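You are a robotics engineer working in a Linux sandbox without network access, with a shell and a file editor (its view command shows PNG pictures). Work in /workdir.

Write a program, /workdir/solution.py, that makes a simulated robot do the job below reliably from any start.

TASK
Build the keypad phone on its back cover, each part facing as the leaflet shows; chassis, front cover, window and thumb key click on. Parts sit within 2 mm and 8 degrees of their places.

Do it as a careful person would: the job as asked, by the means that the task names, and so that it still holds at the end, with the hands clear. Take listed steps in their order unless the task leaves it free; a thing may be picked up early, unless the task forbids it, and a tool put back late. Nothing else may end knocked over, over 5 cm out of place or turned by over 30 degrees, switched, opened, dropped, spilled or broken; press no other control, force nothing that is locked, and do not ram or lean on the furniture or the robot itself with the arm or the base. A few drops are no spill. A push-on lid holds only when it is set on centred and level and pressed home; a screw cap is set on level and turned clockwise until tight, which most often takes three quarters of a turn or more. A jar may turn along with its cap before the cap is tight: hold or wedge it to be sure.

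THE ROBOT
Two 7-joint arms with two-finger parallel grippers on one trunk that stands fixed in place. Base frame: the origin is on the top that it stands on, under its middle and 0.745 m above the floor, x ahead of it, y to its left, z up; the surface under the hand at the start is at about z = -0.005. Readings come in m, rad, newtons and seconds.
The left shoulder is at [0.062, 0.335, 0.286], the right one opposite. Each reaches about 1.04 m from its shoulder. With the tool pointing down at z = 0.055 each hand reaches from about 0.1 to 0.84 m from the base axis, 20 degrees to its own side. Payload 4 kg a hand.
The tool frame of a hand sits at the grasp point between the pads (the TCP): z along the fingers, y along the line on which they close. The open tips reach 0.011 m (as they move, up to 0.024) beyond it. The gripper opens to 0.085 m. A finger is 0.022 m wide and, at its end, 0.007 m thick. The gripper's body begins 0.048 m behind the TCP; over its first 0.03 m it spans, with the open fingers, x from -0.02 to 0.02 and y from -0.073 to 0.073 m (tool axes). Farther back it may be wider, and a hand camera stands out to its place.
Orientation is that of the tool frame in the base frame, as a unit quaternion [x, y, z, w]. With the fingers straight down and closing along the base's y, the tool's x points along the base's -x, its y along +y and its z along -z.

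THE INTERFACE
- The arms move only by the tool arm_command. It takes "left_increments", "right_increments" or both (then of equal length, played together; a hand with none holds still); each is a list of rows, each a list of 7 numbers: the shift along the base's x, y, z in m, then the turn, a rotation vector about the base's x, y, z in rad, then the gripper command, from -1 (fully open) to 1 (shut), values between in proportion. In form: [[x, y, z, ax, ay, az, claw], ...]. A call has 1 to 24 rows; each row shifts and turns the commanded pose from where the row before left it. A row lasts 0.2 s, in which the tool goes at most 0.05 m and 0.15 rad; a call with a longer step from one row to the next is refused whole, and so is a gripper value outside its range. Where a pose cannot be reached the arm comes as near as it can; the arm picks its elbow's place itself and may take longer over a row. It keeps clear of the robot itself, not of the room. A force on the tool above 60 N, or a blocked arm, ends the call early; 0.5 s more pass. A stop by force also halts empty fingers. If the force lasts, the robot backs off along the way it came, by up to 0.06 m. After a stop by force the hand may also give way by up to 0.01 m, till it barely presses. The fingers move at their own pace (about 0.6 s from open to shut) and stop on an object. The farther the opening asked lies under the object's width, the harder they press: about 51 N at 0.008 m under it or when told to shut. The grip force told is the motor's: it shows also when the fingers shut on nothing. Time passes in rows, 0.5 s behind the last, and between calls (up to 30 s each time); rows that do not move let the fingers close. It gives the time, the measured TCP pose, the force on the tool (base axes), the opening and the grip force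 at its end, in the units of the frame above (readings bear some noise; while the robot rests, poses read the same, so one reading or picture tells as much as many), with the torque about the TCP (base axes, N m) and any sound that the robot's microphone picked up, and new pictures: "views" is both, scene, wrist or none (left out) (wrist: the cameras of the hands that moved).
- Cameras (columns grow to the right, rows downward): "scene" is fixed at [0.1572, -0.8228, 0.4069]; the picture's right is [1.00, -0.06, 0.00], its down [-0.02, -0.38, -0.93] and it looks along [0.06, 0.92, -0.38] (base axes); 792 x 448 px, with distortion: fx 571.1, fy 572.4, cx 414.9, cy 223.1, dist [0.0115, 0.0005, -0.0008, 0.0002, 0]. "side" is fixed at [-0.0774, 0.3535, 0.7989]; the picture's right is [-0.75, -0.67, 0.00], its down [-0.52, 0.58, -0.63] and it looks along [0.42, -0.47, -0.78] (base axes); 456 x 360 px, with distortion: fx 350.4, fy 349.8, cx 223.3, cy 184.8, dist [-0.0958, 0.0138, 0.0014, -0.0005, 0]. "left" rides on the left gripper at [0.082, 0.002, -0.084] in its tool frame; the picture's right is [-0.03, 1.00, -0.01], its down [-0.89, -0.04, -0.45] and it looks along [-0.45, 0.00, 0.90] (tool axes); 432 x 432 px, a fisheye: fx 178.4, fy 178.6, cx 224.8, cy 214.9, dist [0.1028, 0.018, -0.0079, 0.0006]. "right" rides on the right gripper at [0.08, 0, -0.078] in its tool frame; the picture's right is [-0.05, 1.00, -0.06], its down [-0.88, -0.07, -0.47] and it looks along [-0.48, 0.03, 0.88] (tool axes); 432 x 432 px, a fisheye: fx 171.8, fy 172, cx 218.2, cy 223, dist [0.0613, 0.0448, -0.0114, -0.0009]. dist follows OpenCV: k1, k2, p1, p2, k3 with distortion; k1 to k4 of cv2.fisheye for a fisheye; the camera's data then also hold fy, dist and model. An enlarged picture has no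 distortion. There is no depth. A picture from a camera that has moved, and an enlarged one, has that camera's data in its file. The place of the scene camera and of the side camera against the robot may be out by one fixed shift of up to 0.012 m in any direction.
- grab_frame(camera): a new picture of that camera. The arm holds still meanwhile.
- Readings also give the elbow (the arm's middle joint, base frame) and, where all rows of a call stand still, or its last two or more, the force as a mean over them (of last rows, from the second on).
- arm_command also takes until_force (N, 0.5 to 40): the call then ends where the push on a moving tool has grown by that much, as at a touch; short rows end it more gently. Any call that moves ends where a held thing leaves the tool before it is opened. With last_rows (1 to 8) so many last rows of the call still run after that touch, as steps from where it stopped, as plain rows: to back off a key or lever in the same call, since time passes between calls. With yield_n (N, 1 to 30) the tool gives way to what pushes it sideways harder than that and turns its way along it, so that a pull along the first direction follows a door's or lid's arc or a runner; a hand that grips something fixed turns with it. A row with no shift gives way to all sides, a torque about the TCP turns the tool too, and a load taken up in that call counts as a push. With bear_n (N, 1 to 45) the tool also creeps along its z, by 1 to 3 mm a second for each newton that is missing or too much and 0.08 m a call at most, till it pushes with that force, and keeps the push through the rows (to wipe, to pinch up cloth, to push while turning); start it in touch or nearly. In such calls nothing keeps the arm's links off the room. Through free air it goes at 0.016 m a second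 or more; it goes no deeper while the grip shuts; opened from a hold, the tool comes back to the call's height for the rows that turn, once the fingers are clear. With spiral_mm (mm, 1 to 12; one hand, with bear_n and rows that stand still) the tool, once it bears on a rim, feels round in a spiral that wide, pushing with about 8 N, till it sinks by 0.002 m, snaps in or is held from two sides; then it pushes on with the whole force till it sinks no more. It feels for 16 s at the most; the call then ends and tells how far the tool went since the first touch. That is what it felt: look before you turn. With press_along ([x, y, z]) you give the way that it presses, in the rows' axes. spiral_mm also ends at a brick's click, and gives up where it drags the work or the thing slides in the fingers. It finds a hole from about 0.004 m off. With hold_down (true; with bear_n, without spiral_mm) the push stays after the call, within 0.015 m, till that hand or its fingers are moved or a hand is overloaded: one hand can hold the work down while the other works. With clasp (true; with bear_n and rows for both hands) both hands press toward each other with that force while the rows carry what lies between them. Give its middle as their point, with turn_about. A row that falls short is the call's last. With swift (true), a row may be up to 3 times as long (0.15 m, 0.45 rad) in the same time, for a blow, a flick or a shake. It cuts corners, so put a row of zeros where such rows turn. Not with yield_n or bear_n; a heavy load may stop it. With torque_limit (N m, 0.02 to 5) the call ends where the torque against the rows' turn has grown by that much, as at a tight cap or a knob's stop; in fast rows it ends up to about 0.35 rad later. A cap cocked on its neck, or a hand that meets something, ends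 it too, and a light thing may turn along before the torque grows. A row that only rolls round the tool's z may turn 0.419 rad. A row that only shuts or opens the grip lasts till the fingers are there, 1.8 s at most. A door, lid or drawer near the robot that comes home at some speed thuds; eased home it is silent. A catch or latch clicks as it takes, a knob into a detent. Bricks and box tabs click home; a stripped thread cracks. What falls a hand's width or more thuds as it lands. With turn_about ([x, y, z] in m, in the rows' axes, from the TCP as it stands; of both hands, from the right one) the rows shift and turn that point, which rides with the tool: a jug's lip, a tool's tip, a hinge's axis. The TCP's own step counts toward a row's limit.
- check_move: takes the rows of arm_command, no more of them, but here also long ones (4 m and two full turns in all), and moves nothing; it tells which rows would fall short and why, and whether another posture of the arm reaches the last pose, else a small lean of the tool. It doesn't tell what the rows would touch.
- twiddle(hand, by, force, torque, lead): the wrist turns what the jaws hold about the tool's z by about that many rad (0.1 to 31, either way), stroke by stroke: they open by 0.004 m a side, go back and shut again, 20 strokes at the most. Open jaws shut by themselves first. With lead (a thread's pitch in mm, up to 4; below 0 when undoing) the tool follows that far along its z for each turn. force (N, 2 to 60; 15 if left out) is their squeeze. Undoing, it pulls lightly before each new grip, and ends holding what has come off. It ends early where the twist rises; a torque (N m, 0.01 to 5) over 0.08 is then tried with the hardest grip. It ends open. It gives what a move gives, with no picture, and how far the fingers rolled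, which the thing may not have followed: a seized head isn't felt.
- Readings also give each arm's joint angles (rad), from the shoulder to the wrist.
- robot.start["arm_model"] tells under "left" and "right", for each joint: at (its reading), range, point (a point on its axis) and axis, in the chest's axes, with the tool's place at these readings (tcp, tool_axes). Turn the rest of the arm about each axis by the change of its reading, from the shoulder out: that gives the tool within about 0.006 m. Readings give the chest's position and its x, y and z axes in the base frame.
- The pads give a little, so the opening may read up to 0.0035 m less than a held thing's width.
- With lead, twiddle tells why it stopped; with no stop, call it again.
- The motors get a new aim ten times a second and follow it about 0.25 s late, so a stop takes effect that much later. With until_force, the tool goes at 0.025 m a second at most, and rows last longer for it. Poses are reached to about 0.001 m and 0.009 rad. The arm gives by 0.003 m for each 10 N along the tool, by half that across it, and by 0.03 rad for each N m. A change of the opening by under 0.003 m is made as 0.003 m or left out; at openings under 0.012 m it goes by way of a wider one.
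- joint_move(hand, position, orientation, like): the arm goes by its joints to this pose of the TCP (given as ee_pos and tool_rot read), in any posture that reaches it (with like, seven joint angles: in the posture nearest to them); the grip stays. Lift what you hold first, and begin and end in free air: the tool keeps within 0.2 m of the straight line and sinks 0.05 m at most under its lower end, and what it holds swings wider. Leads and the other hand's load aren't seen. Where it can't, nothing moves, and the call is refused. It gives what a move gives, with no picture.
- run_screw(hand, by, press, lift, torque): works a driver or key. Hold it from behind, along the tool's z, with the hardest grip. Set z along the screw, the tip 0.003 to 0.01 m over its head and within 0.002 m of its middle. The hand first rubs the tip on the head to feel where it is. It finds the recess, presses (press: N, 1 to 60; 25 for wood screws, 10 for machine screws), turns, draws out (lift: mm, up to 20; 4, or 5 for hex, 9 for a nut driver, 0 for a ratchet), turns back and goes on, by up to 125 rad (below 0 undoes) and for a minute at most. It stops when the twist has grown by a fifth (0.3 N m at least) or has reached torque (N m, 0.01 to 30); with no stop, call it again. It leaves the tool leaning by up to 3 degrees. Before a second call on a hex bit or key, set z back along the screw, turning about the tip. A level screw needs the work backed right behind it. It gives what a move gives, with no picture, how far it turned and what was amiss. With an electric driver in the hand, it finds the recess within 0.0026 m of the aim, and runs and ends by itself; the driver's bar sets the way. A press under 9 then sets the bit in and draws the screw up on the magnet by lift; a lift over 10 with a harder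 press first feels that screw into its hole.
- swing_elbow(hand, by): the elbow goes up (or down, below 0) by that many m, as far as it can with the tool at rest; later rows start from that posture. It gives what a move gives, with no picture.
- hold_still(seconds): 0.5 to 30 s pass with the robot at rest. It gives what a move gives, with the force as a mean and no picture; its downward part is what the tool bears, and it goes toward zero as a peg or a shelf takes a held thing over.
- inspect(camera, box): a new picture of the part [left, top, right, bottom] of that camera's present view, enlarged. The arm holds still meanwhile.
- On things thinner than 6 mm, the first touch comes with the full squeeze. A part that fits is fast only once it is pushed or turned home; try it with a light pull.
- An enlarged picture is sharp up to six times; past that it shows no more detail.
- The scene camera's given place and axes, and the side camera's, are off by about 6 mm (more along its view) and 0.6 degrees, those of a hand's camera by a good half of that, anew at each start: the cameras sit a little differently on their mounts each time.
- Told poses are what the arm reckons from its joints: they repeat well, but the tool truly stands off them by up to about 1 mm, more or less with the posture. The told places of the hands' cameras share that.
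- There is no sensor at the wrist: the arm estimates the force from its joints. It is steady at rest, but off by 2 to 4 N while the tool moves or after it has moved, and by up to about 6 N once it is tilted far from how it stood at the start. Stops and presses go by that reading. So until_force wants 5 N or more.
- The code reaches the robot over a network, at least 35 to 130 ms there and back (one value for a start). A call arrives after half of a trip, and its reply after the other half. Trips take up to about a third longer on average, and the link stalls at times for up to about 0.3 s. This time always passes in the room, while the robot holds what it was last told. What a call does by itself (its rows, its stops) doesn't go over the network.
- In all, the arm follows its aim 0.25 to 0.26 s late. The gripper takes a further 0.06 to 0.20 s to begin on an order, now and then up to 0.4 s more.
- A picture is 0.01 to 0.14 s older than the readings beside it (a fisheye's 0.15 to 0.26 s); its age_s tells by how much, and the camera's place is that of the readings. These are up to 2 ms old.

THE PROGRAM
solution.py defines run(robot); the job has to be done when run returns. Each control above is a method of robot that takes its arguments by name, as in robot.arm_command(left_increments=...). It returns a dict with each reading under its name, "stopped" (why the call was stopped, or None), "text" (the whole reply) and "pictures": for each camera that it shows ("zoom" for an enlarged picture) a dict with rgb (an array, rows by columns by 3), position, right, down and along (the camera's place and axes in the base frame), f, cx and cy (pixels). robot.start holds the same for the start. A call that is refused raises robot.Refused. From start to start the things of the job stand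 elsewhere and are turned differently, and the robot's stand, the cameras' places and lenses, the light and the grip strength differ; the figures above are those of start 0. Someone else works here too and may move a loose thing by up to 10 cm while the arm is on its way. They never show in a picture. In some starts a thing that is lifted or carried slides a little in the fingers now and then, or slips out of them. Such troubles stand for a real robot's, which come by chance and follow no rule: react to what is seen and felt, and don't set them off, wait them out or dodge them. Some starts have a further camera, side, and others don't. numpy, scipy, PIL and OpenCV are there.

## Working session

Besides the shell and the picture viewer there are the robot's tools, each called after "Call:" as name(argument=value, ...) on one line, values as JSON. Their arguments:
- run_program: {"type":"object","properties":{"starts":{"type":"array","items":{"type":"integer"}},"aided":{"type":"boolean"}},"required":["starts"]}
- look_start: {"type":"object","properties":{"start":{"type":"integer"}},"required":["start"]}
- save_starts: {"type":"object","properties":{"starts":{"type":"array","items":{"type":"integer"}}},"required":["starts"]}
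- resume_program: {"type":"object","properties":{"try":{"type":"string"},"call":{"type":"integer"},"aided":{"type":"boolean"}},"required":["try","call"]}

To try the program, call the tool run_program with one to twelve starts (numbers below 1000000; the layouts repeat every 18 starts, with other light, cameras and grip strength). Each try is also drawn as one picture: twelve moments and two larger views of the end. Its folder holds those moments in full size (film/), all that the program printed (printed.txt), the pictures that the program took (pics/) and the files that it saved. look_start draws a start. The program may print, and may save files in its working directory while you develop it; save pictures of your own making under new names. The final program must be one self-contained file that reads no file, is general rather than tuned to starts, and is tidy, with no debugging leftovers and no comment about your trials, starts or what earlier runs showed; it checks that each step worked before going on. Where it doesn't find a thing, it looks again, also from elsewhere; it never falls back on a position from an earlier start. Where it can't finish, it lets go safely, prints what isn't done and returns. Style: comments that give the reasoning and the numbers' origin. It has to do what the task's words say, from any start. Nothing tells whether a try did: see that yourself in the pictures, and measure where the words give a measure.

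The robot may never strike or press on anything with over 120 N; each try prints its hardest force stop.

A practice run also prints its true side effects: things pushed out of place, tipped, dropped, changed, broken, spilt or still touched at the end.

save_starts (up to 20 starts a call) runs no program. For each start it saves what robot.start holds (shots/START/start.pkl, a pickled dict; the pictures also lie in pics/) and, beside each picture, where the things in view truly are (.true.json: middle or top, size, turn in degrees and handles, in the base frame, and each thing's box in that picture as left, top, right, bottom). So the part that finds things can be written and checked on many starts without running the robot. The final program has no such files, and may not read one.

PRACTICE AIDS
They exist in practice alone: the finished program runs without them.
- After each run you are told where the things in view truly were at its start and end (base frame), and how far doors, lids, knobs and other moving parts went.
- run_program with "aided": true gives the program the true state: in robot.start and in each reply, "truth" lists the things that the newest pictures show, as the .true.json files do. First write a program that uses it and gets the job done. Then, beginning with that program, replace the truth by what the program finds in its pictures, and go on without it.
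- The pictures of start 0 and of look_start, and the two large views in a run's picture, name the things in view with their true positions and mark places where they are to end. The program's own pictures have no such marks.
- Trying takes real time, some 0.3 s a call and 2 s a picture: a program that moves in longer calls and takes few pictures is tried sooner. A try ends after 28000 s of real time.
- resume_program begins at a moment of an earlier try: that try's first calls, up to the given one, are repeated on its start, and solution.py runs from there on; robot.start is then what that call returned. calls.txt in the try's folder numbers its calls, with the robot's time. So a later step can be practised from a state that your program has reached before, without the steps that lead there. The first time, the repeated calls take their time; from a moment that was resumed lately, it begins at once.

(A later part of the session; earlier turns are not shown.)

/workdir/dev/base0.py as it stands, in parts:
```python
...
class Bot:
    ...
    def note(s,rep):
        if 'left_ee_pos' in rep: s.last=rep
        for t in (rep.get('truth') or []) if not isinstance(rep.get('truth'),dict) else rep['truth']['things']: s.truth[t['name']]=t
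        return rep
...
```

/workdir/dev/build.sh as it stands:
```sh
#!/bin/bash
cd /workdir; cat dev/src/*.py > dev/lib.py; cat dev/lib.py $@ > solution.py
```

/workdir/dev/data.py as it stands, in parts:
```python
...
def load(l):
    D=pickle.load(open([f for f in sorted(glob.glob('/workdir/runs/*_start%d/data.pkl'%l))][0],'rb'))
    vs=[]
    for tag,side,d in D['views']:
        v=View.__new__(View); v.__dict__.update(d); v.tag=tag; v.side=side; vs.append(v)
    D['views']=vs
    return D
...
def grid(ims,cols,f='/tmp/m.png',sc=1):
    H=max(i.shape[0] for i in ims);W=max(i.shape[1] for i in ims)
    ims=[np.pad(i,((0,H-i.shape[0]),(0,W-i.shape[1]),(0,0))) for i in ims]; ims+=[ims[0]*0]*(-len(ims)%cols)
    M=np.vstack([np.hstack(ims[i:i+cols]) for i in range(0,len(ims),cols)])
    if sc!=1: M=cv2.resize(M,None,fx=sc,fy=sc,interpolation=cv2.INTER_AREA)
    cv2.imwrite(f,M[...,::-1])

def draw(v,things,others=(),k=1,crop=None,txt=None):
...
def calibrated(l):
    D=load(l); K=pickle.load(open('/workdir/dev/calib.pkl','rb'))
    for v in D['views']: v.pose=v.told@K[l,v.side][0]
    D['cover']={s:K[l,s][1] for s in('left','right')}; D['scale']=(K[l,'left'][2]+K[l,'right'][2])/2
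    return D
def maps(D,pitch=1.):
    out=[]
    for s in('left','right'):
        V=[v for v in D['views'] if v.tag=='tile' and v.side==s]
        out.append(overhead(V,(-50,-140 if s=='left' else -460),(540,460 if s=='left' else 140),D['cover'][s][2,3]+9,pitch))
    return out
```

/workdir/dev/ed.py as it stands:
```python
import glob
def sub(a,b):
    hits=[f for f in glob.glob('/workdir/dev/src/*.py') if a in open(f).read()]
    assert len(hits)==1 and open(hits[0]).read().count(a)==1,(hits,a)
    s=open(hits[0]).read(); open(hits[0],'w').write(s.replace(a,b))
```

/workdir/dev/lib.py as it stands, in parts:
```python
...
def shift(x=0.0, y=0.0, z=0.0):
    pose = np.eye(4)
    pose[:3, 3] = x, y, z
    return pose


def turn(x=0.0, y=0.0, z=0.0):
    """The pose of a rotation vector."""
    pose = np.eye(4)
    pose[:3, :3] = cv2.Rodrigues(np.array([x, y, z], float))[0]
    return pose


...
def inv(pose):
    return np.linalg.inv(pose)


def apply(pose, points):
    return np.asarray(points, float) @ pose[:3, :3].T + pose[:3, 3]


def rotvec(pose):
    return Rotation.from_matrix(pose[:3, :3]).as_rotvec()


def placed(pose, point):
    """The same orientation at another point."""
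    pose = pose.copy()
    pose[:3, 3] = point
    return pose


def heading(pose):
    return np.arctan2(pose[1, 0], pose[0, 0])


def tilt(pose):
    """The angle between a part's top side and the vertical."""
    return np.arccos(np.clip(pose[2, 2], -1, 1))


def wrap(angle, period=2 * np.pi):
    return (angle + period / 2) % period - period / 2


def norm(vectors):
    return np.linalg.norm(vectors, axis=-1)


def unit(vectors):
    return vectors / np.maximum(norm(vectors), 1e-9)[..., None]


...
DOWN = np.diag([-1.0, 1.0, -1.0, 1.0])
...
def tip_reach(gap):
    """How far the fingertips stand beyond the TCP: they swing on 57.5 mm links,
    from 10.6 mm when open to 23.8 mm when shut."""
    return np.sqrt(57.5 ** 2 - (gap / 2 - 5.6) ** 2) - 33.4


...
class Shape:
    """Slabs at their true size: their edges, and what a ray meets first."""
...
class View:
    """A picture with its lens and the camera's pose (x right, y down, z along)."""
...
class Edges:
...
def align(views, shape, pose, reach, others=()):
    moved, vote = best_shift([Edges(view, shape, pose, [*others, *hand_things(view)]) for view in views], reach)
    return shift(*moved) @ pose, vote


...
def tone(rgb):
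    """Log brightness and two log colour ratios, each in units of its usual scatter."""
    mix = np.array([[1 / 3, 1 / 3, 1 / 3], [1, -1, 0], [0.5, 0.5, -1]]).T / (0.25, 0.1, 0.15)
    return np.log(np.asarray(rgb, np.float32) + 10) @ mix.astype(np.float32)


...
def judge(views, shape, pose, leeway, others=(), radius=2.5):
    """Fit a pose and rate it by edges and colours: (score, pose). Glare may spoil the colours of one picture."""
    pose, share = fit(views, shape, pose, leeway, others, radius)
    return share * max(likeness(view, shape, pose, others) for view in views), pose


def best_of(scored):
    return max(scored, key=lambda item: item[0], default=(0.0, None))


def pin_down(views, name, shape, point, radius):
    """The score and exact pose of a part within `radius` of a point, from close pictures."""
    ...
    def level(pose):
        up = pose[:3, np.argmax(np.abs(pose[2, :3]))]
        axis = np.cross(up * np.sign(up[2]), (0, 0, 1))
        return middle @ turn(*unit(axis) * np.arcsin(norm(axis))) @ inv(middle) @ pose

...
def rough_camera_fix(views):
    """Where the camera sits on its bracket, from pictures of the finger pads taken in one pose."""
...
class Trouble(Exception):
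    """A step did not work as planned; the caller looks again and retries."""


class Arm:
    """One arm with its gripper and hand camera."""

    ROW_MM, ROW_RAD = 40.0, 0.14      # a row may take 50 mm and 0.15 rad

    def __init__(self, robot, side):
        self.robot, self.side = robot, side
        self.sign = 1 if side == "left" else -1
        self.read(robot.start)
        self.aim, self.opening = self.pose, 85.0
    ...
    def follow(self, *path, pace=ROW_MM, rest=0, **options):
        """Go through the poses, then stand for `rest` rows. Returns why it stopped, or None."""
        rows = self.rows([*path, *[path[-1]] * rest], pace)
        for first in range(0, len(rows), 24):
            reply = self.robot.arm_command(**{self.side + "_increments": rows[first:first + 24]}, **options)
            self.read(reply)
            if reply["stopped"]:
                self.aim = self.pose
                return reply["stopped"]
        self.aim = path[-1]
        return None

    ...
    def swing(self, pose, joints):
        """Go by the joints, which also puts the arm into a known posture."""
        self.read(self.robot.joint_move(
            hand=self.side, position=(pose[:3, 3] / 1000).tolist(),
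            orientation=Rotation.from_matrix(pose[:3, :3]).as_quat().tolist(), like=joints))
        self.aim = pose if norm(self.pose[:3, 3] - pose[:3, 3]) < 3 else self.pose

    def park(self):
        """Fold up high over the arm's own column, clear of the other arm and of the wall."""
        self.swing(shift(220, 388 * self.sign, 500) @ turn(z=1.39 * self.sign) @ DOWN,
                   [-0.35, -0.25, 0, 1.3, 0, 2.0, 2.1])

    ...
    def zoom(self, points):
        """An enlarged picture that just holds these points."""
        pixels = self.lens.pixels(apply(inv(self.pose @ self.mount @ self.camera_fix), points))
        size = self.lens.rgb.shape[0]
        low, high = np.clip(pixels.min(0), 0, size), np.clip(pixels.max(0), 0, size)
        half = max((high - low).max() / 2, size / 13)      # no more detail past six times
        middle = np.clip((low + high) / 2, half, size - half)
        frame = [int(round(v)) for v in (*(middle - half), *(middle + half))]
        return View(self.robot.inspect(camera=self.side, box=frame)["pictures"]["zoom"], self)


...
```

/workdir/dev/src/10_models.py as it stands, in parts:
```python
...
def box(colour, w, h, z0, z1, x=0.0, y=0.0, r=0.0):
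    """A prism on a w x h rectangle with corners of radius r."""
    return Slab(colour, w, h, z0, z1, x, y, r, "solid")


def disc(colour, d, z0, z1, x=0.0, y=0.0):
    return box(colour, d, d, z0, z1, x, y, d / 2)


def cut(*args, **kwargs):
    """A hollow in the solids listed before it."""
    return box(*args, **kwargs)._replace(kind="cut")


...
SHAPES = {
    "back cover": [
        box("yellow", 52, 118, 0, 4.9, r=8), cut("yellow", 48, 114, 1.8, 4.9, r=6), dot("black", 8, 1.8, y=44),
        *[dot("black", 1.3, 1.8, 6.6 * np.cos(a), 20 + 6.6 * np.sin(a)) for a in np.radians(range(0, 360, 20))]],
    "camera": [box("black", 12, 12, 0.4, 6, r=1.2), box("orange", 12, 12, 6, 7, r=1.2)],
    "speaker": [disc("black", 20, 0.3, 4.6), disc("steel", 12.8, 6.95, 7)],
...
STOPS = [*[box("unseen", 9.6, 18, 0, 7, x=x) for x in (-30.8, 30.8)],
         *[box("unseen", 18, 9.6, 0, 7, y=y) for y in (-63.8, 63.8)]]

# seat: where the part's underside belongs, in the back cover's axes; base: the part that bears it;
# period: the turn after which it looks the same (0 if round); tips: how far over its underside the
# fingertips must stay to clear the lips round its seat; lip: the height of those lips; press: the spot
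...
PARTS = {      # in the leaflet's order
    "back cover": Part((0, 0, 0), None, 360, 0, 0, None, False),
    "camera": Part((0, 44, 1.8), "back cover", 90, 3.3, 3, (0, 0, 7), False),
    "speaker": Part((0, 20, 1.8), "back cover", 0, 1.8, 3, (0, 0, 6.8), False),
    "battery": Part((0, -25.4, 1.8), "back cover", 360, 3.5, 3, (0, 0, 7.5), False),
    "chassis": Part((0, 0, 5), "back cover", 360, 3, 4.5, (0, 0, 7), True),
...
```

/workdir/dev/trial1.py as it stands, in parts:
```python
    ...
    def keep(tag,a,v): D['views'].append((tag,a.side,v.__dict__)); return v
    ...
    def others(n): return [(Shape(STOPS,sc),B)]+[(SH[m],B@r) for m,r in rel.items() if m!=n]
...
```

View /tmp/m.png

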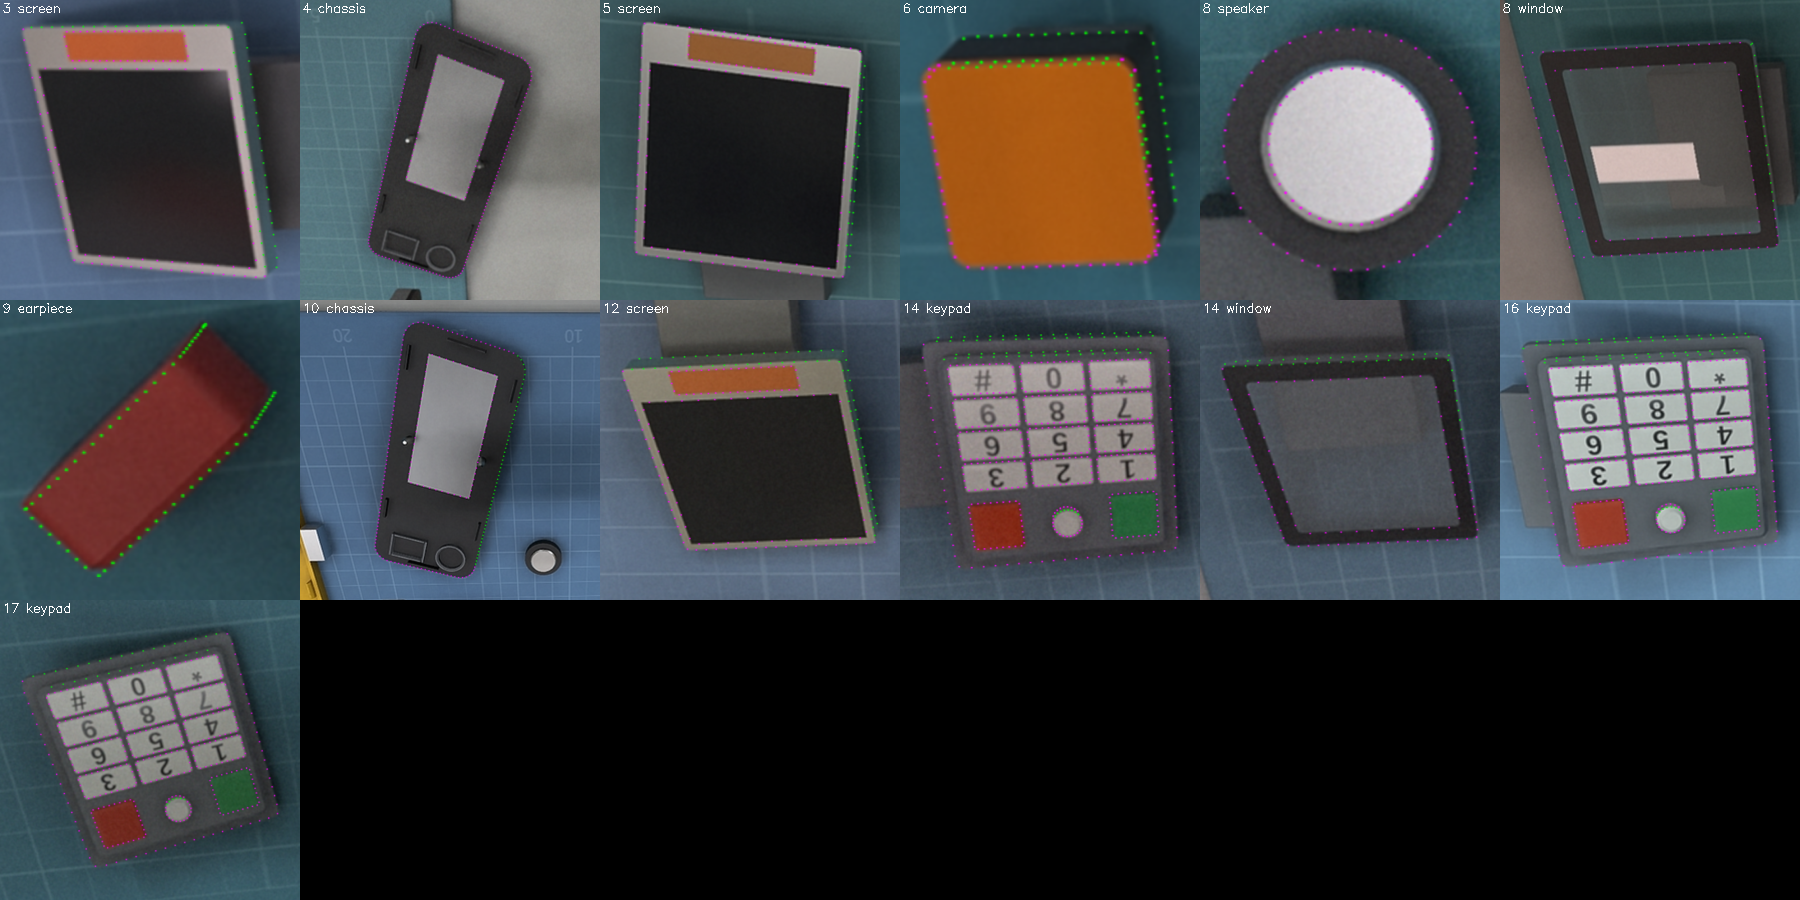

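```bash
cd /workdir/dev && cat > /tmp/e.py <<'E'
from ed import sub
sub('''disc("black", 20, 0.3, 4.6), disc("steel", 12.8, 6.95, 7)],''','''disc("black", 20, 0.4, 4.7), disc("steel", 12.8, 6.85, 6.9)],''')
sub('''    flat_score, flat = judge(views, shape, level(pose), [2, 2, 2, 0.003, 0.003, 0.08])
''','''    def best_turn(pose, leeway):
        """Parts that are nearly square or nearly symmetric also match a quarter or half turn off."""
        turns = [pose @ turn(z=np.radians(angle)) for angle in range(0, PARTS[name].period or 1, 90)]
        return best_of(judge(views, shape, align(views, shape, turned, (4, 4, 8))[0], leeway) for turned in turns)

    flat_score, flat = best_turn(level(pose), [2, 2, 2, 0.003, 0.003, 0.08])
''')
sub('''for slope, _ in slopes[:4])])
''','''for slope, _ in slopes[:4])])
        score, pose = best_of([(score, pose), best_turn(pose, leeway)])
''')
E
./py /tmp/e.py && ./build.sh && cat > pin_test.py <<'E'
from data import *
import time
from multiprocessing import Pool
def one(l):
    D=calibrated(l); R={}; ims=[]
    for n in sys.argv[1:] or list(PARTS)[1:]:
        V=[v for v in D['views'] if v.tag==n][-2:]; t=D['truth'][n]; sh=Shape(SHAPES[n],D['scale'])
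        if len(V)<2: R[n]=(0,0); continue
        c=1000*np.array(t['centre']); t0=time.time()
        s,p=pin_down(V,n,sh,np.r_[c[:2]+(2,-2),D['cover']['left'][2,3]+6],sh.radius+20); R[n]=s,(p[2,3]-D['cover'][V[0].side][2,3])/D['scale']
        e=apply(p,sh.middle)-c; dy=wrap(np.degrees(heading(p))-t['yaw'],PARTS[n].period or 1e-3); dt=np.degrees(tilt(p))-t['tilt']
        if np.abs(e[:2]).max()>2 or abs(dy)>2 or abs(dt)>1.5:
            print(l,n,'%.2f'%s,np.round(e,1),'dyaw %.1f tilt %d %+.1f  %.1fs'%(dy,t['tilt'],dt,time.time()-t0)); ims.append(draw(V[0],[(sh,p)],k=2,crop=300,txt='%d %s'%(l,n)))
    return R,ims
cv2.setNumThreads(1)
with Pool(2) as P: out=P.map(one,range(18))
for n in out[0][0]: print('%-12s'%n,'min %.2f'%min(o[0][n][0] or 1 for o in out),' '.join('%4.1f'%(o[0][n][1]) for o in out))
ims=[i for o in out for i in o[1]][:24]; ims and grid(ims,6)
E
./py pin_test.py
```

```text
10 chassis 0.85 [ 2.1 -0.3 -3. ] dyaw -0.3 tilt 0 +0.0  1.1s
camera       min 0.51  6.7  6.6  6.5  7.0  5.5  6.8  7.7  7.4  7.1  6.9  7.1  6.6  0.0  7.0  6.9  7.1  7.3  7.9
speaker      min 0.61  7.0  0.1  0.2  0.5 -0.4  7.1  0.7 -0.4  4.5  0.7 -0.2 -0.3 -0.3  0.4 -0.4  0.3  0.0 -0.1
battery      min 0.52  6.8  7.1  0.6  6.9  6.9  6.9  7.5  7.4  7.2  7.3  7.0  6.7  7.0  7.3  6.7  7.0  7.1  6.7
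chassis      min 0.65 -0.3  0.0 -1.6 -0.4 -0.7 -0.5  0.1 -0.4  0.1 -0.0  0.0 -0.3 -0.3 -1.3 -0.4 -0.4 -1.6 -0.1
earpiece     min 0.46  0.2  0.1  6.8  6.7 -0.2  0.5  0.1  7.0 -0.1  4.2  6.9 -0.3  0.6  0.1  7.6  6.9  7.1  6.8
buzzer       min 0.51  0.1 -0.2  7.0  6.8  0.1  0.4 -0.8  6.9 -0.4 -0.5  7.3 -0.0 -0.0  0.0  6.9  6.9  7.1  6.2
board        min 0.52  6.9  7.0  6.9  7.0  6.9  7.0  6.6  6.9  6.9  6.4  6.9  6.8  6.9  7.1  7.1  7.1  6.9  6.8
keypad       min 0.58  7.1  7.1  7.0  7.2  7.2  7.7  7.0  0.7  7.0  6.8 -0.0  7.3  7.4  7.0  5.5  6.9  6.1  5.9
screen       min 0.62  7.5  7.1  7.0  6.4  6.9  7.1  6.9  7.6  6.8  7.1  7.3  7.6  6.4  7.7  7.3  7.2  7.3  7.2
front cover  min 0.33 -0.3  0.1  0.1 -0.2 -0.3 -0.4  0.4 -0.1  0.2 -4.0 -0.1 -0.5  0.0 -0.1 -0.1  0.2  0.2 -0.1
thumb key    min 0.43 -0.1  0.3 -0.1  7.1  0.2  0.1 -0.3 -0.4  6.7  0.1  6.7 -0.4  0.2 -0.2  0.2  0.2 -0.7 -0.5
window       min 0.57  0.0  7.3  7.0  6.4  7.0  7.1  6.9  7.6  6.8  7.3  7.1  7.3  6.8  6.9  6.9  7.2  7.0  6.9
```

```bash
cd /workdir/dev && cat > /tmp/t.py <<'E'
import pickle,numpy as np
for s in (0,7,12,33):
    d=pickle.load(open('/workdir/shots/%d/start.pkl'%s,'rb')); m=d['arm_model']
    if s==0: print([k for k in d], {k:(type(v).__name__) for k,v in m['left'].items()})
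    print(d['chest position'],[ (m[a]['joints'][1]) for a in('left','right')] if 'joints' in m['left'] else m['left'])
E
./py /tmp/t.py; grep -A14 "== chassis" ../runs/013_start4/log.txt | tail -8; grep -B1 -A8 "press 0" ../runs/013_start4/log.txt | head -12
```

```text
['stopped', 'text', 'time_s', 'left_ee_pos', 'left_tool_rot', 'left_ft_force', 'left_wrist_torque', 'left_finger_gap', 'left_grip_force', 'left_joint angles', 'left_elbow', 'right_ee_pos', 'right_tool_rot', 'right_ft_force', 'right_wrist_torque', 'right_finger_gap', 'right_grip_force', 'right_joint angles', 'right_elbow', 'chest position', 'chest axes', 'pictures', 'arm_model'] {'at': 'list', 'range': 'list', 'point': 'list', 'axis': 'list', 'slides': 'list', 'tcp': 'list', 'tool_axes': 'list'}
[-0.0001, -0.0001, 0.2858] {'at': [0.34331, 0.61959, -0.366, 0.92939, 0.21084, 1.62368, 2.50909], 'range': [[-3.05433, 3.05433], [-2.19911, 2.19911], [-3.05433, 3.05433], [0.03491, 2.53073], [-3.05433, 3.05433], [-2.04204, 2.04204], [-3.05433, 3.05433]], 'point': [[0.06, 0.33, -0.1283], [0.0618, 0.3351, 0.0], [0.179, 0.2999, 0.1713], [0.2903, 0.2538, 0.3439], [0.4541, 0.1255, 0.3562], [0.5392, 0.0626, 0.3618], [0.5392, 0.0627, 0.1943]], 'axis': [[0.0, 0.0, -1.0], [0.3366, 0.9416, 0.0], [0.5468, -0.1955, 0.8141], [0.5887, 0.7812, -0.2078], [0.8042, -0.592, 0.0526], [0.5928, 0.8054, 0.0012], [0.0006, 0.001, -1.0]], 'slides': [False, False, False, False, False, False, False], 'tcp': [0.5393, 0.0628, 0.0523], 'tool_axes': [[-1.0, 0.002, -0.0006], [0.002, 1.0, 0.001], [0.0006, 0.001, -1.0]]}
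[-0.0002, -0.0001, 0.2858] {'at': [-0.28658, 0.29461, -0.50929, 1.63625, 0.15045, 1.24774, 2.89009], 'range': [[-3.05433, 3.05433], [-2.19911, 2.19911], [-3.05433, 3.05433], [0.03491, 2.53073], [-3.05433, 3.05433], [-2.04204, 2.04204], [-3.05433, 3.05433]], 'point': [[0.06, 0.33, -0.1283], [0.0585, 0.3352, 0.0], [0.1153, 0.3585, 0.2013], [0.1726, 0.3696, 0.4036], [0.3629, 0.3142, 0.3387], [0.4602, 0.289, 0.3053], [0.4605, 0.2888, 0.1378]], 'axis': [[0.0, 0.0, -1.0], [-0.2827, 0.9592, 0.0], [0.2786, 0.0821, 0.9569], [0.2008, 0.9693, -0.1416], [0.919, -0.2365, -0.3156], [0.2494, 0.9684, 0.0005], [0.002, 0.0, -1.0]], 'slides': [False, False, False, False, False, False, False], 'tcp': [0.4608, 0.2888, -0.0042], 'tool_axes': [[-1.0, 0.0005, -0.002], [0.0005, 1.0, 0.0], [0.002, 0.0, -1.0]]}
[-0.0001, 0.0002, 0.2857] {'at': [2.16997, -0.48084, 1.4104, 1.72299, 0.47403, 1.50884, 2.33141], 'range': [[-3.05433, 3.05433], [-2.19911, 2.19911], [-3.05433, 3.05433], [0.03491, 2.53073], [-3.05433, 3.05433], [-2.04204, 2.04204], [-3.05433, 3.05433]], 'point': [[0.06, 0.33, -0.1283], [0.0644, 0.327, 0.0], [0.1246, 0.4037, 0.1866], [0.1754, 0.48, 0.376], [0.3147, 0.3251, 0.3661], [0.3874, 0.2484, 0.3596], [0.3872, 0.248, 0.1922]], 'axis': [[0.0, 0.0, -1.0], [0.8258, -0.5639, 0.0], [0.2608, 0.3819, 0.8866], [0.6255, 0.6327, -0.4565], [0.6873, -0.7238, -0.0613], [0.7251, 0.6887, -0.001], [-0.0003, -0.0012, -1.0]], 'slides': [False, False, False, False, False, False, False], 'tcp': [0.3872, 0.2479, 0.0501], 'tool_axes': [[-1.0, 0.0009, 0.0003], [0.0009, 1.0, -0.0012], [-0.0003, -0.0012, -1.0]]}
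[-0.0001, -0.0, 0.2856] {'at': [-0.29915, 0.17942, -0.68766, 1.73748, 0.11764, 1.26763, 2.72603], 'range': [[-3.05433, 3.05433], [-2.19911, 2.19911], [-3.05433, 3.05433], [0.03491, 2.53073], [-3.05433, 3.05433], [-2.04204, 2.04204], [-3.05433, 3.05433]], 'point': [[0.06, 0.33, -0.1283], [0.0584, 0.3351, 0.0], [0.0924, 0.3523, 0.207], [0.1259, 0.3575, 0.4148], [0.3055, 0.2712, 0.3531], [0.3978, 0.2301, 0.3214], [0.3976, 0.2298, 0.154]], 'axis': [[0.0, 0.0, -1.0], [-0.2947, 0.9556, 0.0], [0.1705, 0.0526, 0.9839], [0.3691, 0.9224, -0.1133], [0.8726, -0.386, -0.2992], [0.4041, 0.9147, -0.0013], [-0.0012, -0.0009, -1.0]], 'slides': [False, False, False, False, False, False, False], 'tcp': [0.3974, 0.2297, 0.0119], 'tool_axes': [[-1.0, 0.0005, 0.0012], [0.0005, 1.0, -0.0009], [-0.0012, -0.0009, -1.0]]}
 held [ 0.04 -0.09  0.04 -0.    0.06  0.04] 0.7490004938563642 54.300000000000004
   servo place [-0.69  0.38 -0.66] [ 0.01 -0.11  0.07]
   servo place [0.41 0.28 0.94] [ 0.01 -0.11  0.07]
   servo place [ 0.61  0.28 -0.26] [ 0.01 -0.11  0.07]
 base [-0.22 -0.48 -0.01  0.   -0.   -0.06] 0.6433546086696116
   down 6 [ 0.69 -0.38  3.06] [ 0.  -1.2 -0.7] 
   down 8 [ 0.79 -0.08  1.46] [ 0.1 -0.9  0.4] 
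   down 10 [0.69 0.12 1.26] [-0.6 -1.5  4.2] 
 truth [-0.65  0.83 14.83] [ 6.83 21.83] -84.0 0
   press 0 [ 0.09 -0.27  0.97] [-2.4  0.1  1.5] None
   press 3 [ 0.19 -0.27  0.67] [-3.  -1.1  6.4] None
   press 6 [ 0.29 -0.27  0.57] [-3.9 -2.8 13.3] None
   press 9 [ 0.19 -0.37  0.27] [-5.2 -4.1 18.7] None
   press 12 [-0.11 -0.57 -0.93] [-6.9 -5.8 24.4] None
   press 15 [-0.11 -0.57 -1.03] [-8.  -7.7 30.9] None
   press 18 [-0.11 -0.57 -1.13] [-8.8 -9.  37.3] None
   press 21 [-0.11 -0.57 -1.13] [ -9.9 -10.3  41.7] None
   press 24 [-0.01 -0.47 -1.23] [-10.  -11.8  46.9] None
--
 truth [-0.65  0.83 18.83] [12.83 24.83] -84.0 0
```

```bash
cd /workdir/dev && cat > src/50_arm.py <<'E'
# ------------------------------------------------------------------ arms

class Trouble(Exception):
    """A step did not work as planned; the caller looks again and retries."""


WIDE = 80.0      # keeps the fingers out of the picture, and off their end stops, where the gap reads wrong
WRIST = (0, 0, -312)
# Balls (x, y, z, radius) in the tool frame round the camera, the two knuckles, the palm and the wrist.
HAND = np.array([(82, 0, -84, 35), (0, 50, -60, 25), (0, -50, -60, 25), (0, 0, -130, 55), (*WRIST, 80)], float)


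def yaw(tool):
    """The turn of a tool about the vertical from DOWN, taken from its closing line, which a lean leaves alone."""
    return np.arctan2(-tool[0, 1], tool[1, 1])


class Arm:
    """One arm with its gripper and hand camera."""

    ROW_MM, ROW_RAD = 40.0, 0.14      # a row may take 50 mm and 0.15 rad

    def __init__(self, robot, side):
        self.robot, self.side = robot, side
        self.sign = 1 if side == "left" else -1
        chest = 1000 * np.array(robot.start["chest position"])
        self.shoulder = chest + 1000 * np.array(robot.start["arm_model"][side]["point"][0]) * (1, 1, 0)
        self.snapped = False
        self.read(robot.start)
        self.aim, self.opening = self.pose, WIDE
        self.lens = View(robot.start["pictures"][side])
        self.mount = inv(self.pose) @ self.lens.told
        self.camera_fix = np.eye(4)
        self.finger_views = []

    def read(self, reply):
        self.pose = shift(*1000 * np.array(reply[self.side + "_ee_pos"]))
        self.pose[:3, :3] = Rotation.from_quat(reply[self.side + "_tool_rot"]).as_matrix()
        self.gap = 1000 * reply[self.side + "_finger_gap"]
        self.force = np.array(reply[self.side + "_ft_force"])
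        self.joints = np.array(reply[self.side + "_joint angles"])
        self.snapped |= "snap" in str(reply.get("heard"))
        if reply.get("heard") or reply["stopped"]: note("   !!", reply.get("heard"), reply["stopped"], self.pose[:3, 3], self.force)  #DEV

    def row(self, start, goal):
        return np.r_[(goal[:3, 3] - start[:3, 3]) / 1000, rotvec(goal @ inv(start)), 1 - 2 * self.opening / 85]

    def follow(self, *path, pace=ROW_MM, rest=0, **options):
        """Go through the poses at `pace` mm a row, then stand for `rest` rows."""
        rows = []
        path = [*path, *[path[-1]] * rest]
        for start, goal in zip([self.aim, *path], path):
            row = self.row(start, goal)
            count = max(1, int(np.ceil(max(1000 * norm(row[:3]) / pace, norm(row[3:6]) / self.ROW_RAD))))
            rows += [[*(row[:6] / count).tolist(), float(row[6])]] * count
        for first in range(0, len(rows), 24):
            reply = self.robot.arm_command(**{self.side + "_increments": rows[first:first + 24]}, **options)
            self.read(reply)
            if reply["stopped"]:
                self.aim = self.pose
                raise Trouble(reply["stopped"])
        self.aim = path[-1]

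    def can_follow(self, path):
        rows = [self.row(a, b).tolist() for a, b in zip([self.aim, *path], path)]
        try:
            verdict = self.robot.check_move(**{self.side + "_increments": rows})["text"]
        except self.robot.Refused:
            note("   check refused")  #DEV
            return False
        if "short" in verdict: note("   no way", self.side, path[-1][:3, 3], np.degrees([yaw(path[-1]), np.pi - tilt(path[-1])]), verdict[:110].replace("\n", " "))  #DEV
        return "short" not in verdict

    def servo(self, goal, tolerance):
        """Correct the aim by the measured pose. The motors take it in steps of 1 mm and half a degree."""
        for _ in range(4):
            spin = rotvec(goal @ inv(self.pose))
            spin *= np.abs(spin) > 0.008
            tips = (0, 0, tip_reach(self.gap))
            miss = apply(goal, tips) - apply(self.pose, tips)
            miss *= np.abs(miss) > tolerance
            if not (miss.any() or spin.any()):
                return
            if norm(miss) > 5:
                raise Trouble("the arm does not get to its aim")
            self.follow(placed(turn(*spin) @ self.aim, self.aim[:3, 3] + np.round(miss)), rest=2)

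    def set_opening(self, opening):
        self.opening = opening
        self.follow(self.aim, rest=3)

    def rise(self, height, **options):
        if self.aim[2, 3] < height:
            self.follow(placed(self.aim, [*self.aim[:2, 3], height]), **options)

    def swing(self, pose, joints):
        """Go by the joints, which also puts the arm into a known posture.

        The tool may stray and sink 50 mm on the way, so it starts well over the leaflet's top at 290 mm.
        """
        for height in (380, 340):
            if self.aim[2, 3] < 340 and self.can_follow([placed(self.aim, [*self.aim[:2, 3], height])]):
                self.rise(height)
        self.read(self.robot.joint_move(
            hand=self.side, position=(pose[:3, 3] / 1000).tolist(),
            orientation=Rotation.from_matrix(pose[:3, :3]).as_quat().tolist(), like=joints))
        self.aim = pose if norm(self.pose[:3, 3] - pose[:3, 3]) < 3 else self.pose

    def park(self):
        """Fold up high over the arm's own column, clear of the other arm and of the wall."""
        self.swing(shift(220, 388 * self.sign, 500) @ turn(z=1.39 * self.sign) @ DOWN,
                   [-0.35, -0.25, 0, 1.3, 0, 2.0, 2.1])

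    def get_ready(self):
        """Elbow up and the hand over the work."""
        self.swing(shift(300, 60 * self.sign, 370) @ DOWN, [0.8, 0.2, 0, 1.6, 0, 1.4, 2.3])

    def bearing(self, point):
        return np.arctan2(point[1] - self.shoulder[1], point[0] - self.shoulder[0])

    def roll(self, tool):
        """The angle of the last joint with the elbow up; its range ends at 3.05 rad either way."""
        return wrap(np.pi + self.sign * (self.bearing(apply(tool, WRIST)) - yaw(tool)))

    def strain(self, tool):
        """By about how many mm a pose is out of easy reach, or too near a column or the head's pole.

        The elbow's range keeps the wrist 255 to 720 mm from the shoulder.
        """
        balls = apply(tool, HAND[:, :3])
        stretch = norm(balls[-1] - self.shoulder)
        posts = self.shoulder[:2] * [(1, 1), (1, -1), (0, 0)]
        crowding = (HAND[:, 3:] + 50 - norm(balls[:, None, :2] - posts)).max()
        return max(0, 265 - stretch, stretch - 705) + max(0, crowding) + 30 * max(0, abs(self.roll(tool)) - 2.9)

    def route(self, goal, height, via=None):
        """Up to `height`, across and down to the goal, turning the way that the last joint has room for.

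        With `via`, all of the turning is done over that point.
        """
        start = self.aim
        first, last = (turn(z=-self.bearing(pose[:3, 3])) @ pose for pose in (start, goal))
        wanted = self.sign * (self.joints[6] - self.roll(goal))
        swing = wanted + wrap(yaw(last) - yaw(first) - wanted)
        lean = rotvec(turn(z=-swing) @ last @ inv(first))
        a, b = (np.r_[pose[:2, 3], max(pose[2, 3], height)] for pose in (start, goal))
        if via is None:
            steps = int(min(8, 1 + norm(b - a) / 80 + abs(swing) / 0.7))
            stations = zip(np.linspace(a, b, steps + 1), np.linspace(0, 1, steps + 1))
        else:
            via = np.r_[via[:2], max(a[2], b[2])]
            stations = [*zip(np.linspace(a, via, 4), [0] * 4), *zip([via] * 5, np.arange(1, 6) / 6),
                        *zip(np.linspace(via, b, 4), [1] * 4)]
        path = []
        for point, done in stations:
            pose = placed(turn(z=self.bearing(point) + swing * done) @ turn(*lean * done) @ first, point)
            # A straight line may pass nearer to the column than the elbow can fold.
            out = apply(pose, WRIST) - self.shoulder
            path.append(shift(*unit(out * (1, 1, 0)) * max(0, 262 - norm(out))) @ pose)
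        return [*path, goal]

    def zoom(self, points):
        """An enlarged picture that just holds these points."""
        pixels = self.lens.pixels(apply(inv(self.pose @ self.mount @ self.camera_fix), points))
        size = self.lens.rgb.shape[0]
        low, high = np.clip(pixels.min(0), 0, size), np.clip(pixels.max(0), 0, size)
        half = max((high - low).max() / 2, size / 13)      # no more detail past six times
        middle = np.clip((low + high) / 2, half, size - half)
        frame = [int(round(v)) for v in (*(middle - half), *(middle + half))]
        reply = self.robot.inspect(camera=self.side, box=frame)
        self.snapped |= "snap" in str(reply.get("heard"))
        view = View(reply["pictures"]["zoom"], self)
        keep(view)  #DEV
        return view

    def study_fingers(self):
        """Picture both pads at two openings; they tell where the camera sits on the hand."""
        for opening in (30, WIDE):
            self.set_opening(opening)
            for y in (-opening / 2 - 3, opening / 2 + 3):
                ends = [(0, y, tip_reach(opening) - 42), (15, y, tip_reach(opening) + 8)]
                self.finger_views.append(self.zoom(apply(self.pose, ends)))
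        self.camera_fix = rough_camera_fix(self.finger_views)


E
cat > src/45_grasp.py <<'E'
# ------------------------------------------------------------------ ways to grip

# tool: where the hand closes; hold: the part's pose in the tool frame; room: the gap beside each finger
# on the way down; spare: how much higher the fingers could still grip; purpose: "seat" if the part can
# go straight onto the phone, "aside" if it must be set down and gripped anew, "turn" to turn it over.
Grasp = namedtuple("Grasp", "cost tool hold width room spare purpose")

FACES = [np.eye(4), turn(x=np.pi), *(turn(*angle * axis) for axis in np.eye(3)[:2] for angle in (-np.pi / 2, np.pi / 2))]


def resting(shape, pose):
    """A frame in the middle of the face that a part lies on, z up, and the part's size along its axes."""
    face = max(FACES, key=lambda face: (pose @ face)[2, 2])
    size = np.abs(face[:3, :3].T) @ (shape.body.w, shape.body.h, shape.height)
    return pose @ shift(*shape.middle) @ face @ shift(z=-size[2] / 2), size


def finger_points(width, room):
    """The undersides of both fingers while they close on a part, in the tool frame.

    The tips have rounded corners, and a bracket stands out behind each pad from 10 mm up.
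    """
    tips = [(x, y, up) for x, up in ((-11, 4), (-9, 1), (-6, 0), (-3, 0), (0, 0), (3, 0), (6, 0), (9, 1), (11, 4))
            for y in np.linspace(1.5, 7 + room, 5)]
    brackets = [(x, y + room, up) for x in (-8, 0, 8) for y, up in ((11, 10), (16, 14), (21, 20))]
    return np.array([(x, side * (width / 2 + y), tip_reach(width) - up) for x, y, up in tips + brackets for side in (-1, 1)])


def grasps(name, shape, pose, scale):
    """The ways to take a part by two opposite sides, each with a cost for how awkward it is."""
    part = PARTS[name]
    frame, size = resting(shape, pose)
    upright = pose[:3, 2] @ frame[:3, 2] > 0.9
    for spin in range(0, 360, 15 if shape.round else 90):
        across = frame @ turn(z=np.radians(spin))
        width, length = size[:2] if spin % 180 == 0 else size[1::-1]
        if width > WIDE - 10:
            continue
        # Round and square parts look the same turned, so any closing line counts as their width.
        alike = upright and (shape.round or spin % part.period == 0)
        fits_seat = alike or upright and spin == 180
        offsets = [0, -4, 4] + ([-15, 15, -30, 30] if length > 80 else [-length / 2, length / 2])
        for offset, lean, room in itertools.product(offsets, np.radians(range(-30, 31, 10)), (4, 2)):
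            # The seats leave room for fingers only at mid-length; the shells are gripped from outside the phone.
            direct = fits_seat and (abs(offset) <= 4 or length > 100)
            tips = part.tips * scale if direct else min(1, part.tips)
            # A leaning finger grips with the lower corner of its tip, 7 mm off its middle.
            tool = (across @ shift(y=offset, z=tips + abs(lean)) @ turn(z=np.pi / 2) @ DOWN @ turn(y=lean)
                    @ shift(x=7 * np.sign(lean), z=-tip_reach(width)))
            hold = inv(tool) @ (across if alike else pose)
            on_pad = apply(hold, shape.middle)[0]
            if shape.small and (abs(on_pad) > 7.5 if lean == 0 else offset != 0):
                continue
            cost = 6 * abs(lean) + 0.15 * abs(offset) ** 0.7 + (room < 4)
            purpose = "seat" if direct else "aside"
            if not upright and hold[0, 2] > -0.4 and abs(hold[1, 2]) < 0.5:
                # Leaning back lifts the camera's side; the part should then touch down before the pad's corner.
                purpose, cost = "turn", cost + 0.3 * on_pad - (30 * hold[0, 2] if hold[2, 2] > 0.7 else 0)
            spare = (shape.body.z1 if upright else size[2]) - tips - 1.8
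            yield Grasp(cost + 6 * (purpose == "aside"), tool, hold, width, room, max(spare, 0), purpose)


def assembly(names, scale):
    """The phone built so far, in its stops, as one shape. Hollow parts come first, so as to cut no others."""
    slabs = []
    for name in sorted(names, key=lambda name: (name != "front cover", name != "back cover")):
        x, y, z = PARTS[name].seat
        slabs += [s._replace(x=s.x + x, y=s.y + y, z0=s.z0 + z, z1=s.z1 + z) for s in SHAPES[name] + LIPS.get(name, [])]
    return Shape(slabs + STOPS, scale)


E
cat > /tmp/e.py <<'E'
from ed import sub
s=open('/workdir/dev/src/10_models.py').read()
i=s.index('\n# seat: where')
open('/workdir/dev/src/10_models.py','w').write(s[:i]+'''# The lips round the small parts' seats, which hide their lower halves.
LIPS = {"back cover": [box("yellow", 16, 16, 1.8, 4.8, y=44, r=2), cut("yellow", 13.4, 13.4, 1.8, 4.8, y=44, r=1.2),
                       disc("yellow", 24, 1.8, 4.8, y=20), cut("yellow", 21.4, 21.4, 1.8, 4.8, y=20, r=10.7)],
        "chassis": [box("black", 17.6, 12.6, 7, 9.5, 9, 47, r=2), disc("black", 15.5, 7, 9.5, -13, 47)]}

# seat: where the part's underside belongs, in the back cover's axes; period: the turn in degrees after
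# which it looks the same (0 if round); tips: how far over its underside the fingertips must stay to clear
# the lips round its seat; press: the spot on its top that takes a fingertip; clicks: whether it snaps on.
Part = namedtuple("Part", "seat period tips press clicks")
PARTS = {      # in the leaflet's order
    "back cover": Part((0, 0, 0), 360, 0, None, False),
    "camera": Part((0, 44, 1.8), 90, 3.3, (0, 0, 7), False),
    "speaker": Part((0, 20, 1.8), 0, 1.8, (0, 0, 6.9), False),
    "battery": Part((0, -25.4, 1.8), 360, 3.5, (0, 0, 7.5), False),
    "chassis": Part((0, 0, 5), 360, 3, (0, 0, 7), True),
    "earpiece": Part((9, 47, 12), 180, 2.8, (0, 0, 6), False),
    "buzzer": Part((-13, 47, 12), 0, 2.5, (0, 0, 6), False),
    "board": Part((0, -9, 12), 360, 0.8, (0, 0, 3), False),
    "keypad": Part((0, -33, 15), 360, 1.2, (0, -5, 7), False),
    "screen": Part((0, 15, 15), 360, 1.2, (0, 0, 4.1), False),
    "front cover": Part((0, 0, 12), 360, 2.5, (0, -5, 11.3), True),
    "window": Part((0, 15, 21.5), 180, 0.4, (0, 0, 2.4), True),
    "thumb key": Part((0, -21.8, 22), 0, 1, (0, 0, 4.6), True),
}


''')
E
./py /tmp/e.py; ./build.sh; cat > /tmp/t.py <<'E'
from data import *
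ims=[]
for l in range(0,18):
    D=calibrated(l); M=maps(D); B=D['cover']['left']; m=M[1]
    r=norm(m.spots[...,:2]-B[:2,3]); mat=tone(np.median(m.rgb[(r<100)&(r>70)&m.seen],axis=0)); 
    tb=tone(np.median(m.rgb[(m.spots[...,0]<120)&m.seen],axis=0)); print(l,np.round(mat,1),np.round(tb,1))
    def like(rgb):
        c=tone(rgb)[...,1:]; return norm(c-mat[1:]*1.15)/norm(mat[1:])
    if l%2==0:
      for v in [m]+[[v for v in D['views'] if v.tag==n][-1] for n in('speaker',)]:
        im=v.rgb.copy(); im[like(cv2.medianBlur(v.rgb,5 if v is m else 9))>.65]//=np.array([1,4,4],np.uint8); ims.append(cv2.resize(im,(300,300)))
grid(ims,6)
E
./py /tmp/t.py
```

```text
0 [19.4 -4.5 -2.6] [19.9  0.  -0.2]
1 [19.2 -2.8 -1.3] [20.4  0.3  0.3]
2 [19.1 -4.9 -2.8] [19.7 -0.6 -0.5]
3 [19.2 -1.9 -2.1] [20.2  0.7  0.3]
4 [19.1 -2.9 -1.4] [20.5  0.1  0.3]
5 [18.4 -3.4 -1.4] [19.7  0.1  0.3]
6 [18.6 -5.2 -2.6] [20.  -0.4  0. ]
7 [19.2 -4.1 -1. ] [19.8  0.3  0.6]
8 [19.  -4.5 -1.9] [19.9  0.1 -0. ]
9 [19.  -4.7 -2.2] [20.1 -1.1 -0.1]
10 [18.8 -2.7 -2.5] [20.2  0.   0.1]
11 [19.5 -2.9 -1.9] [20.2 -0.5  0.1]
12 [18.7 -1.5 -1.6] [19.2  0.3  0.6]
13 [19.  -4.2 -2.6] [20.2 -0.3 -0.4]
14 [18.5 -2.1 -1.6] [19.8  0.2  0. ]
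15 [19.  -3.5 -2.1] [20.3 -0.7  0.2]
16 [19.4 -2.  -1.5] [20.4  0.1  0.4]
17 [18.2 -3.9 -2. ] [20.4 -0.4 -0. ]
```

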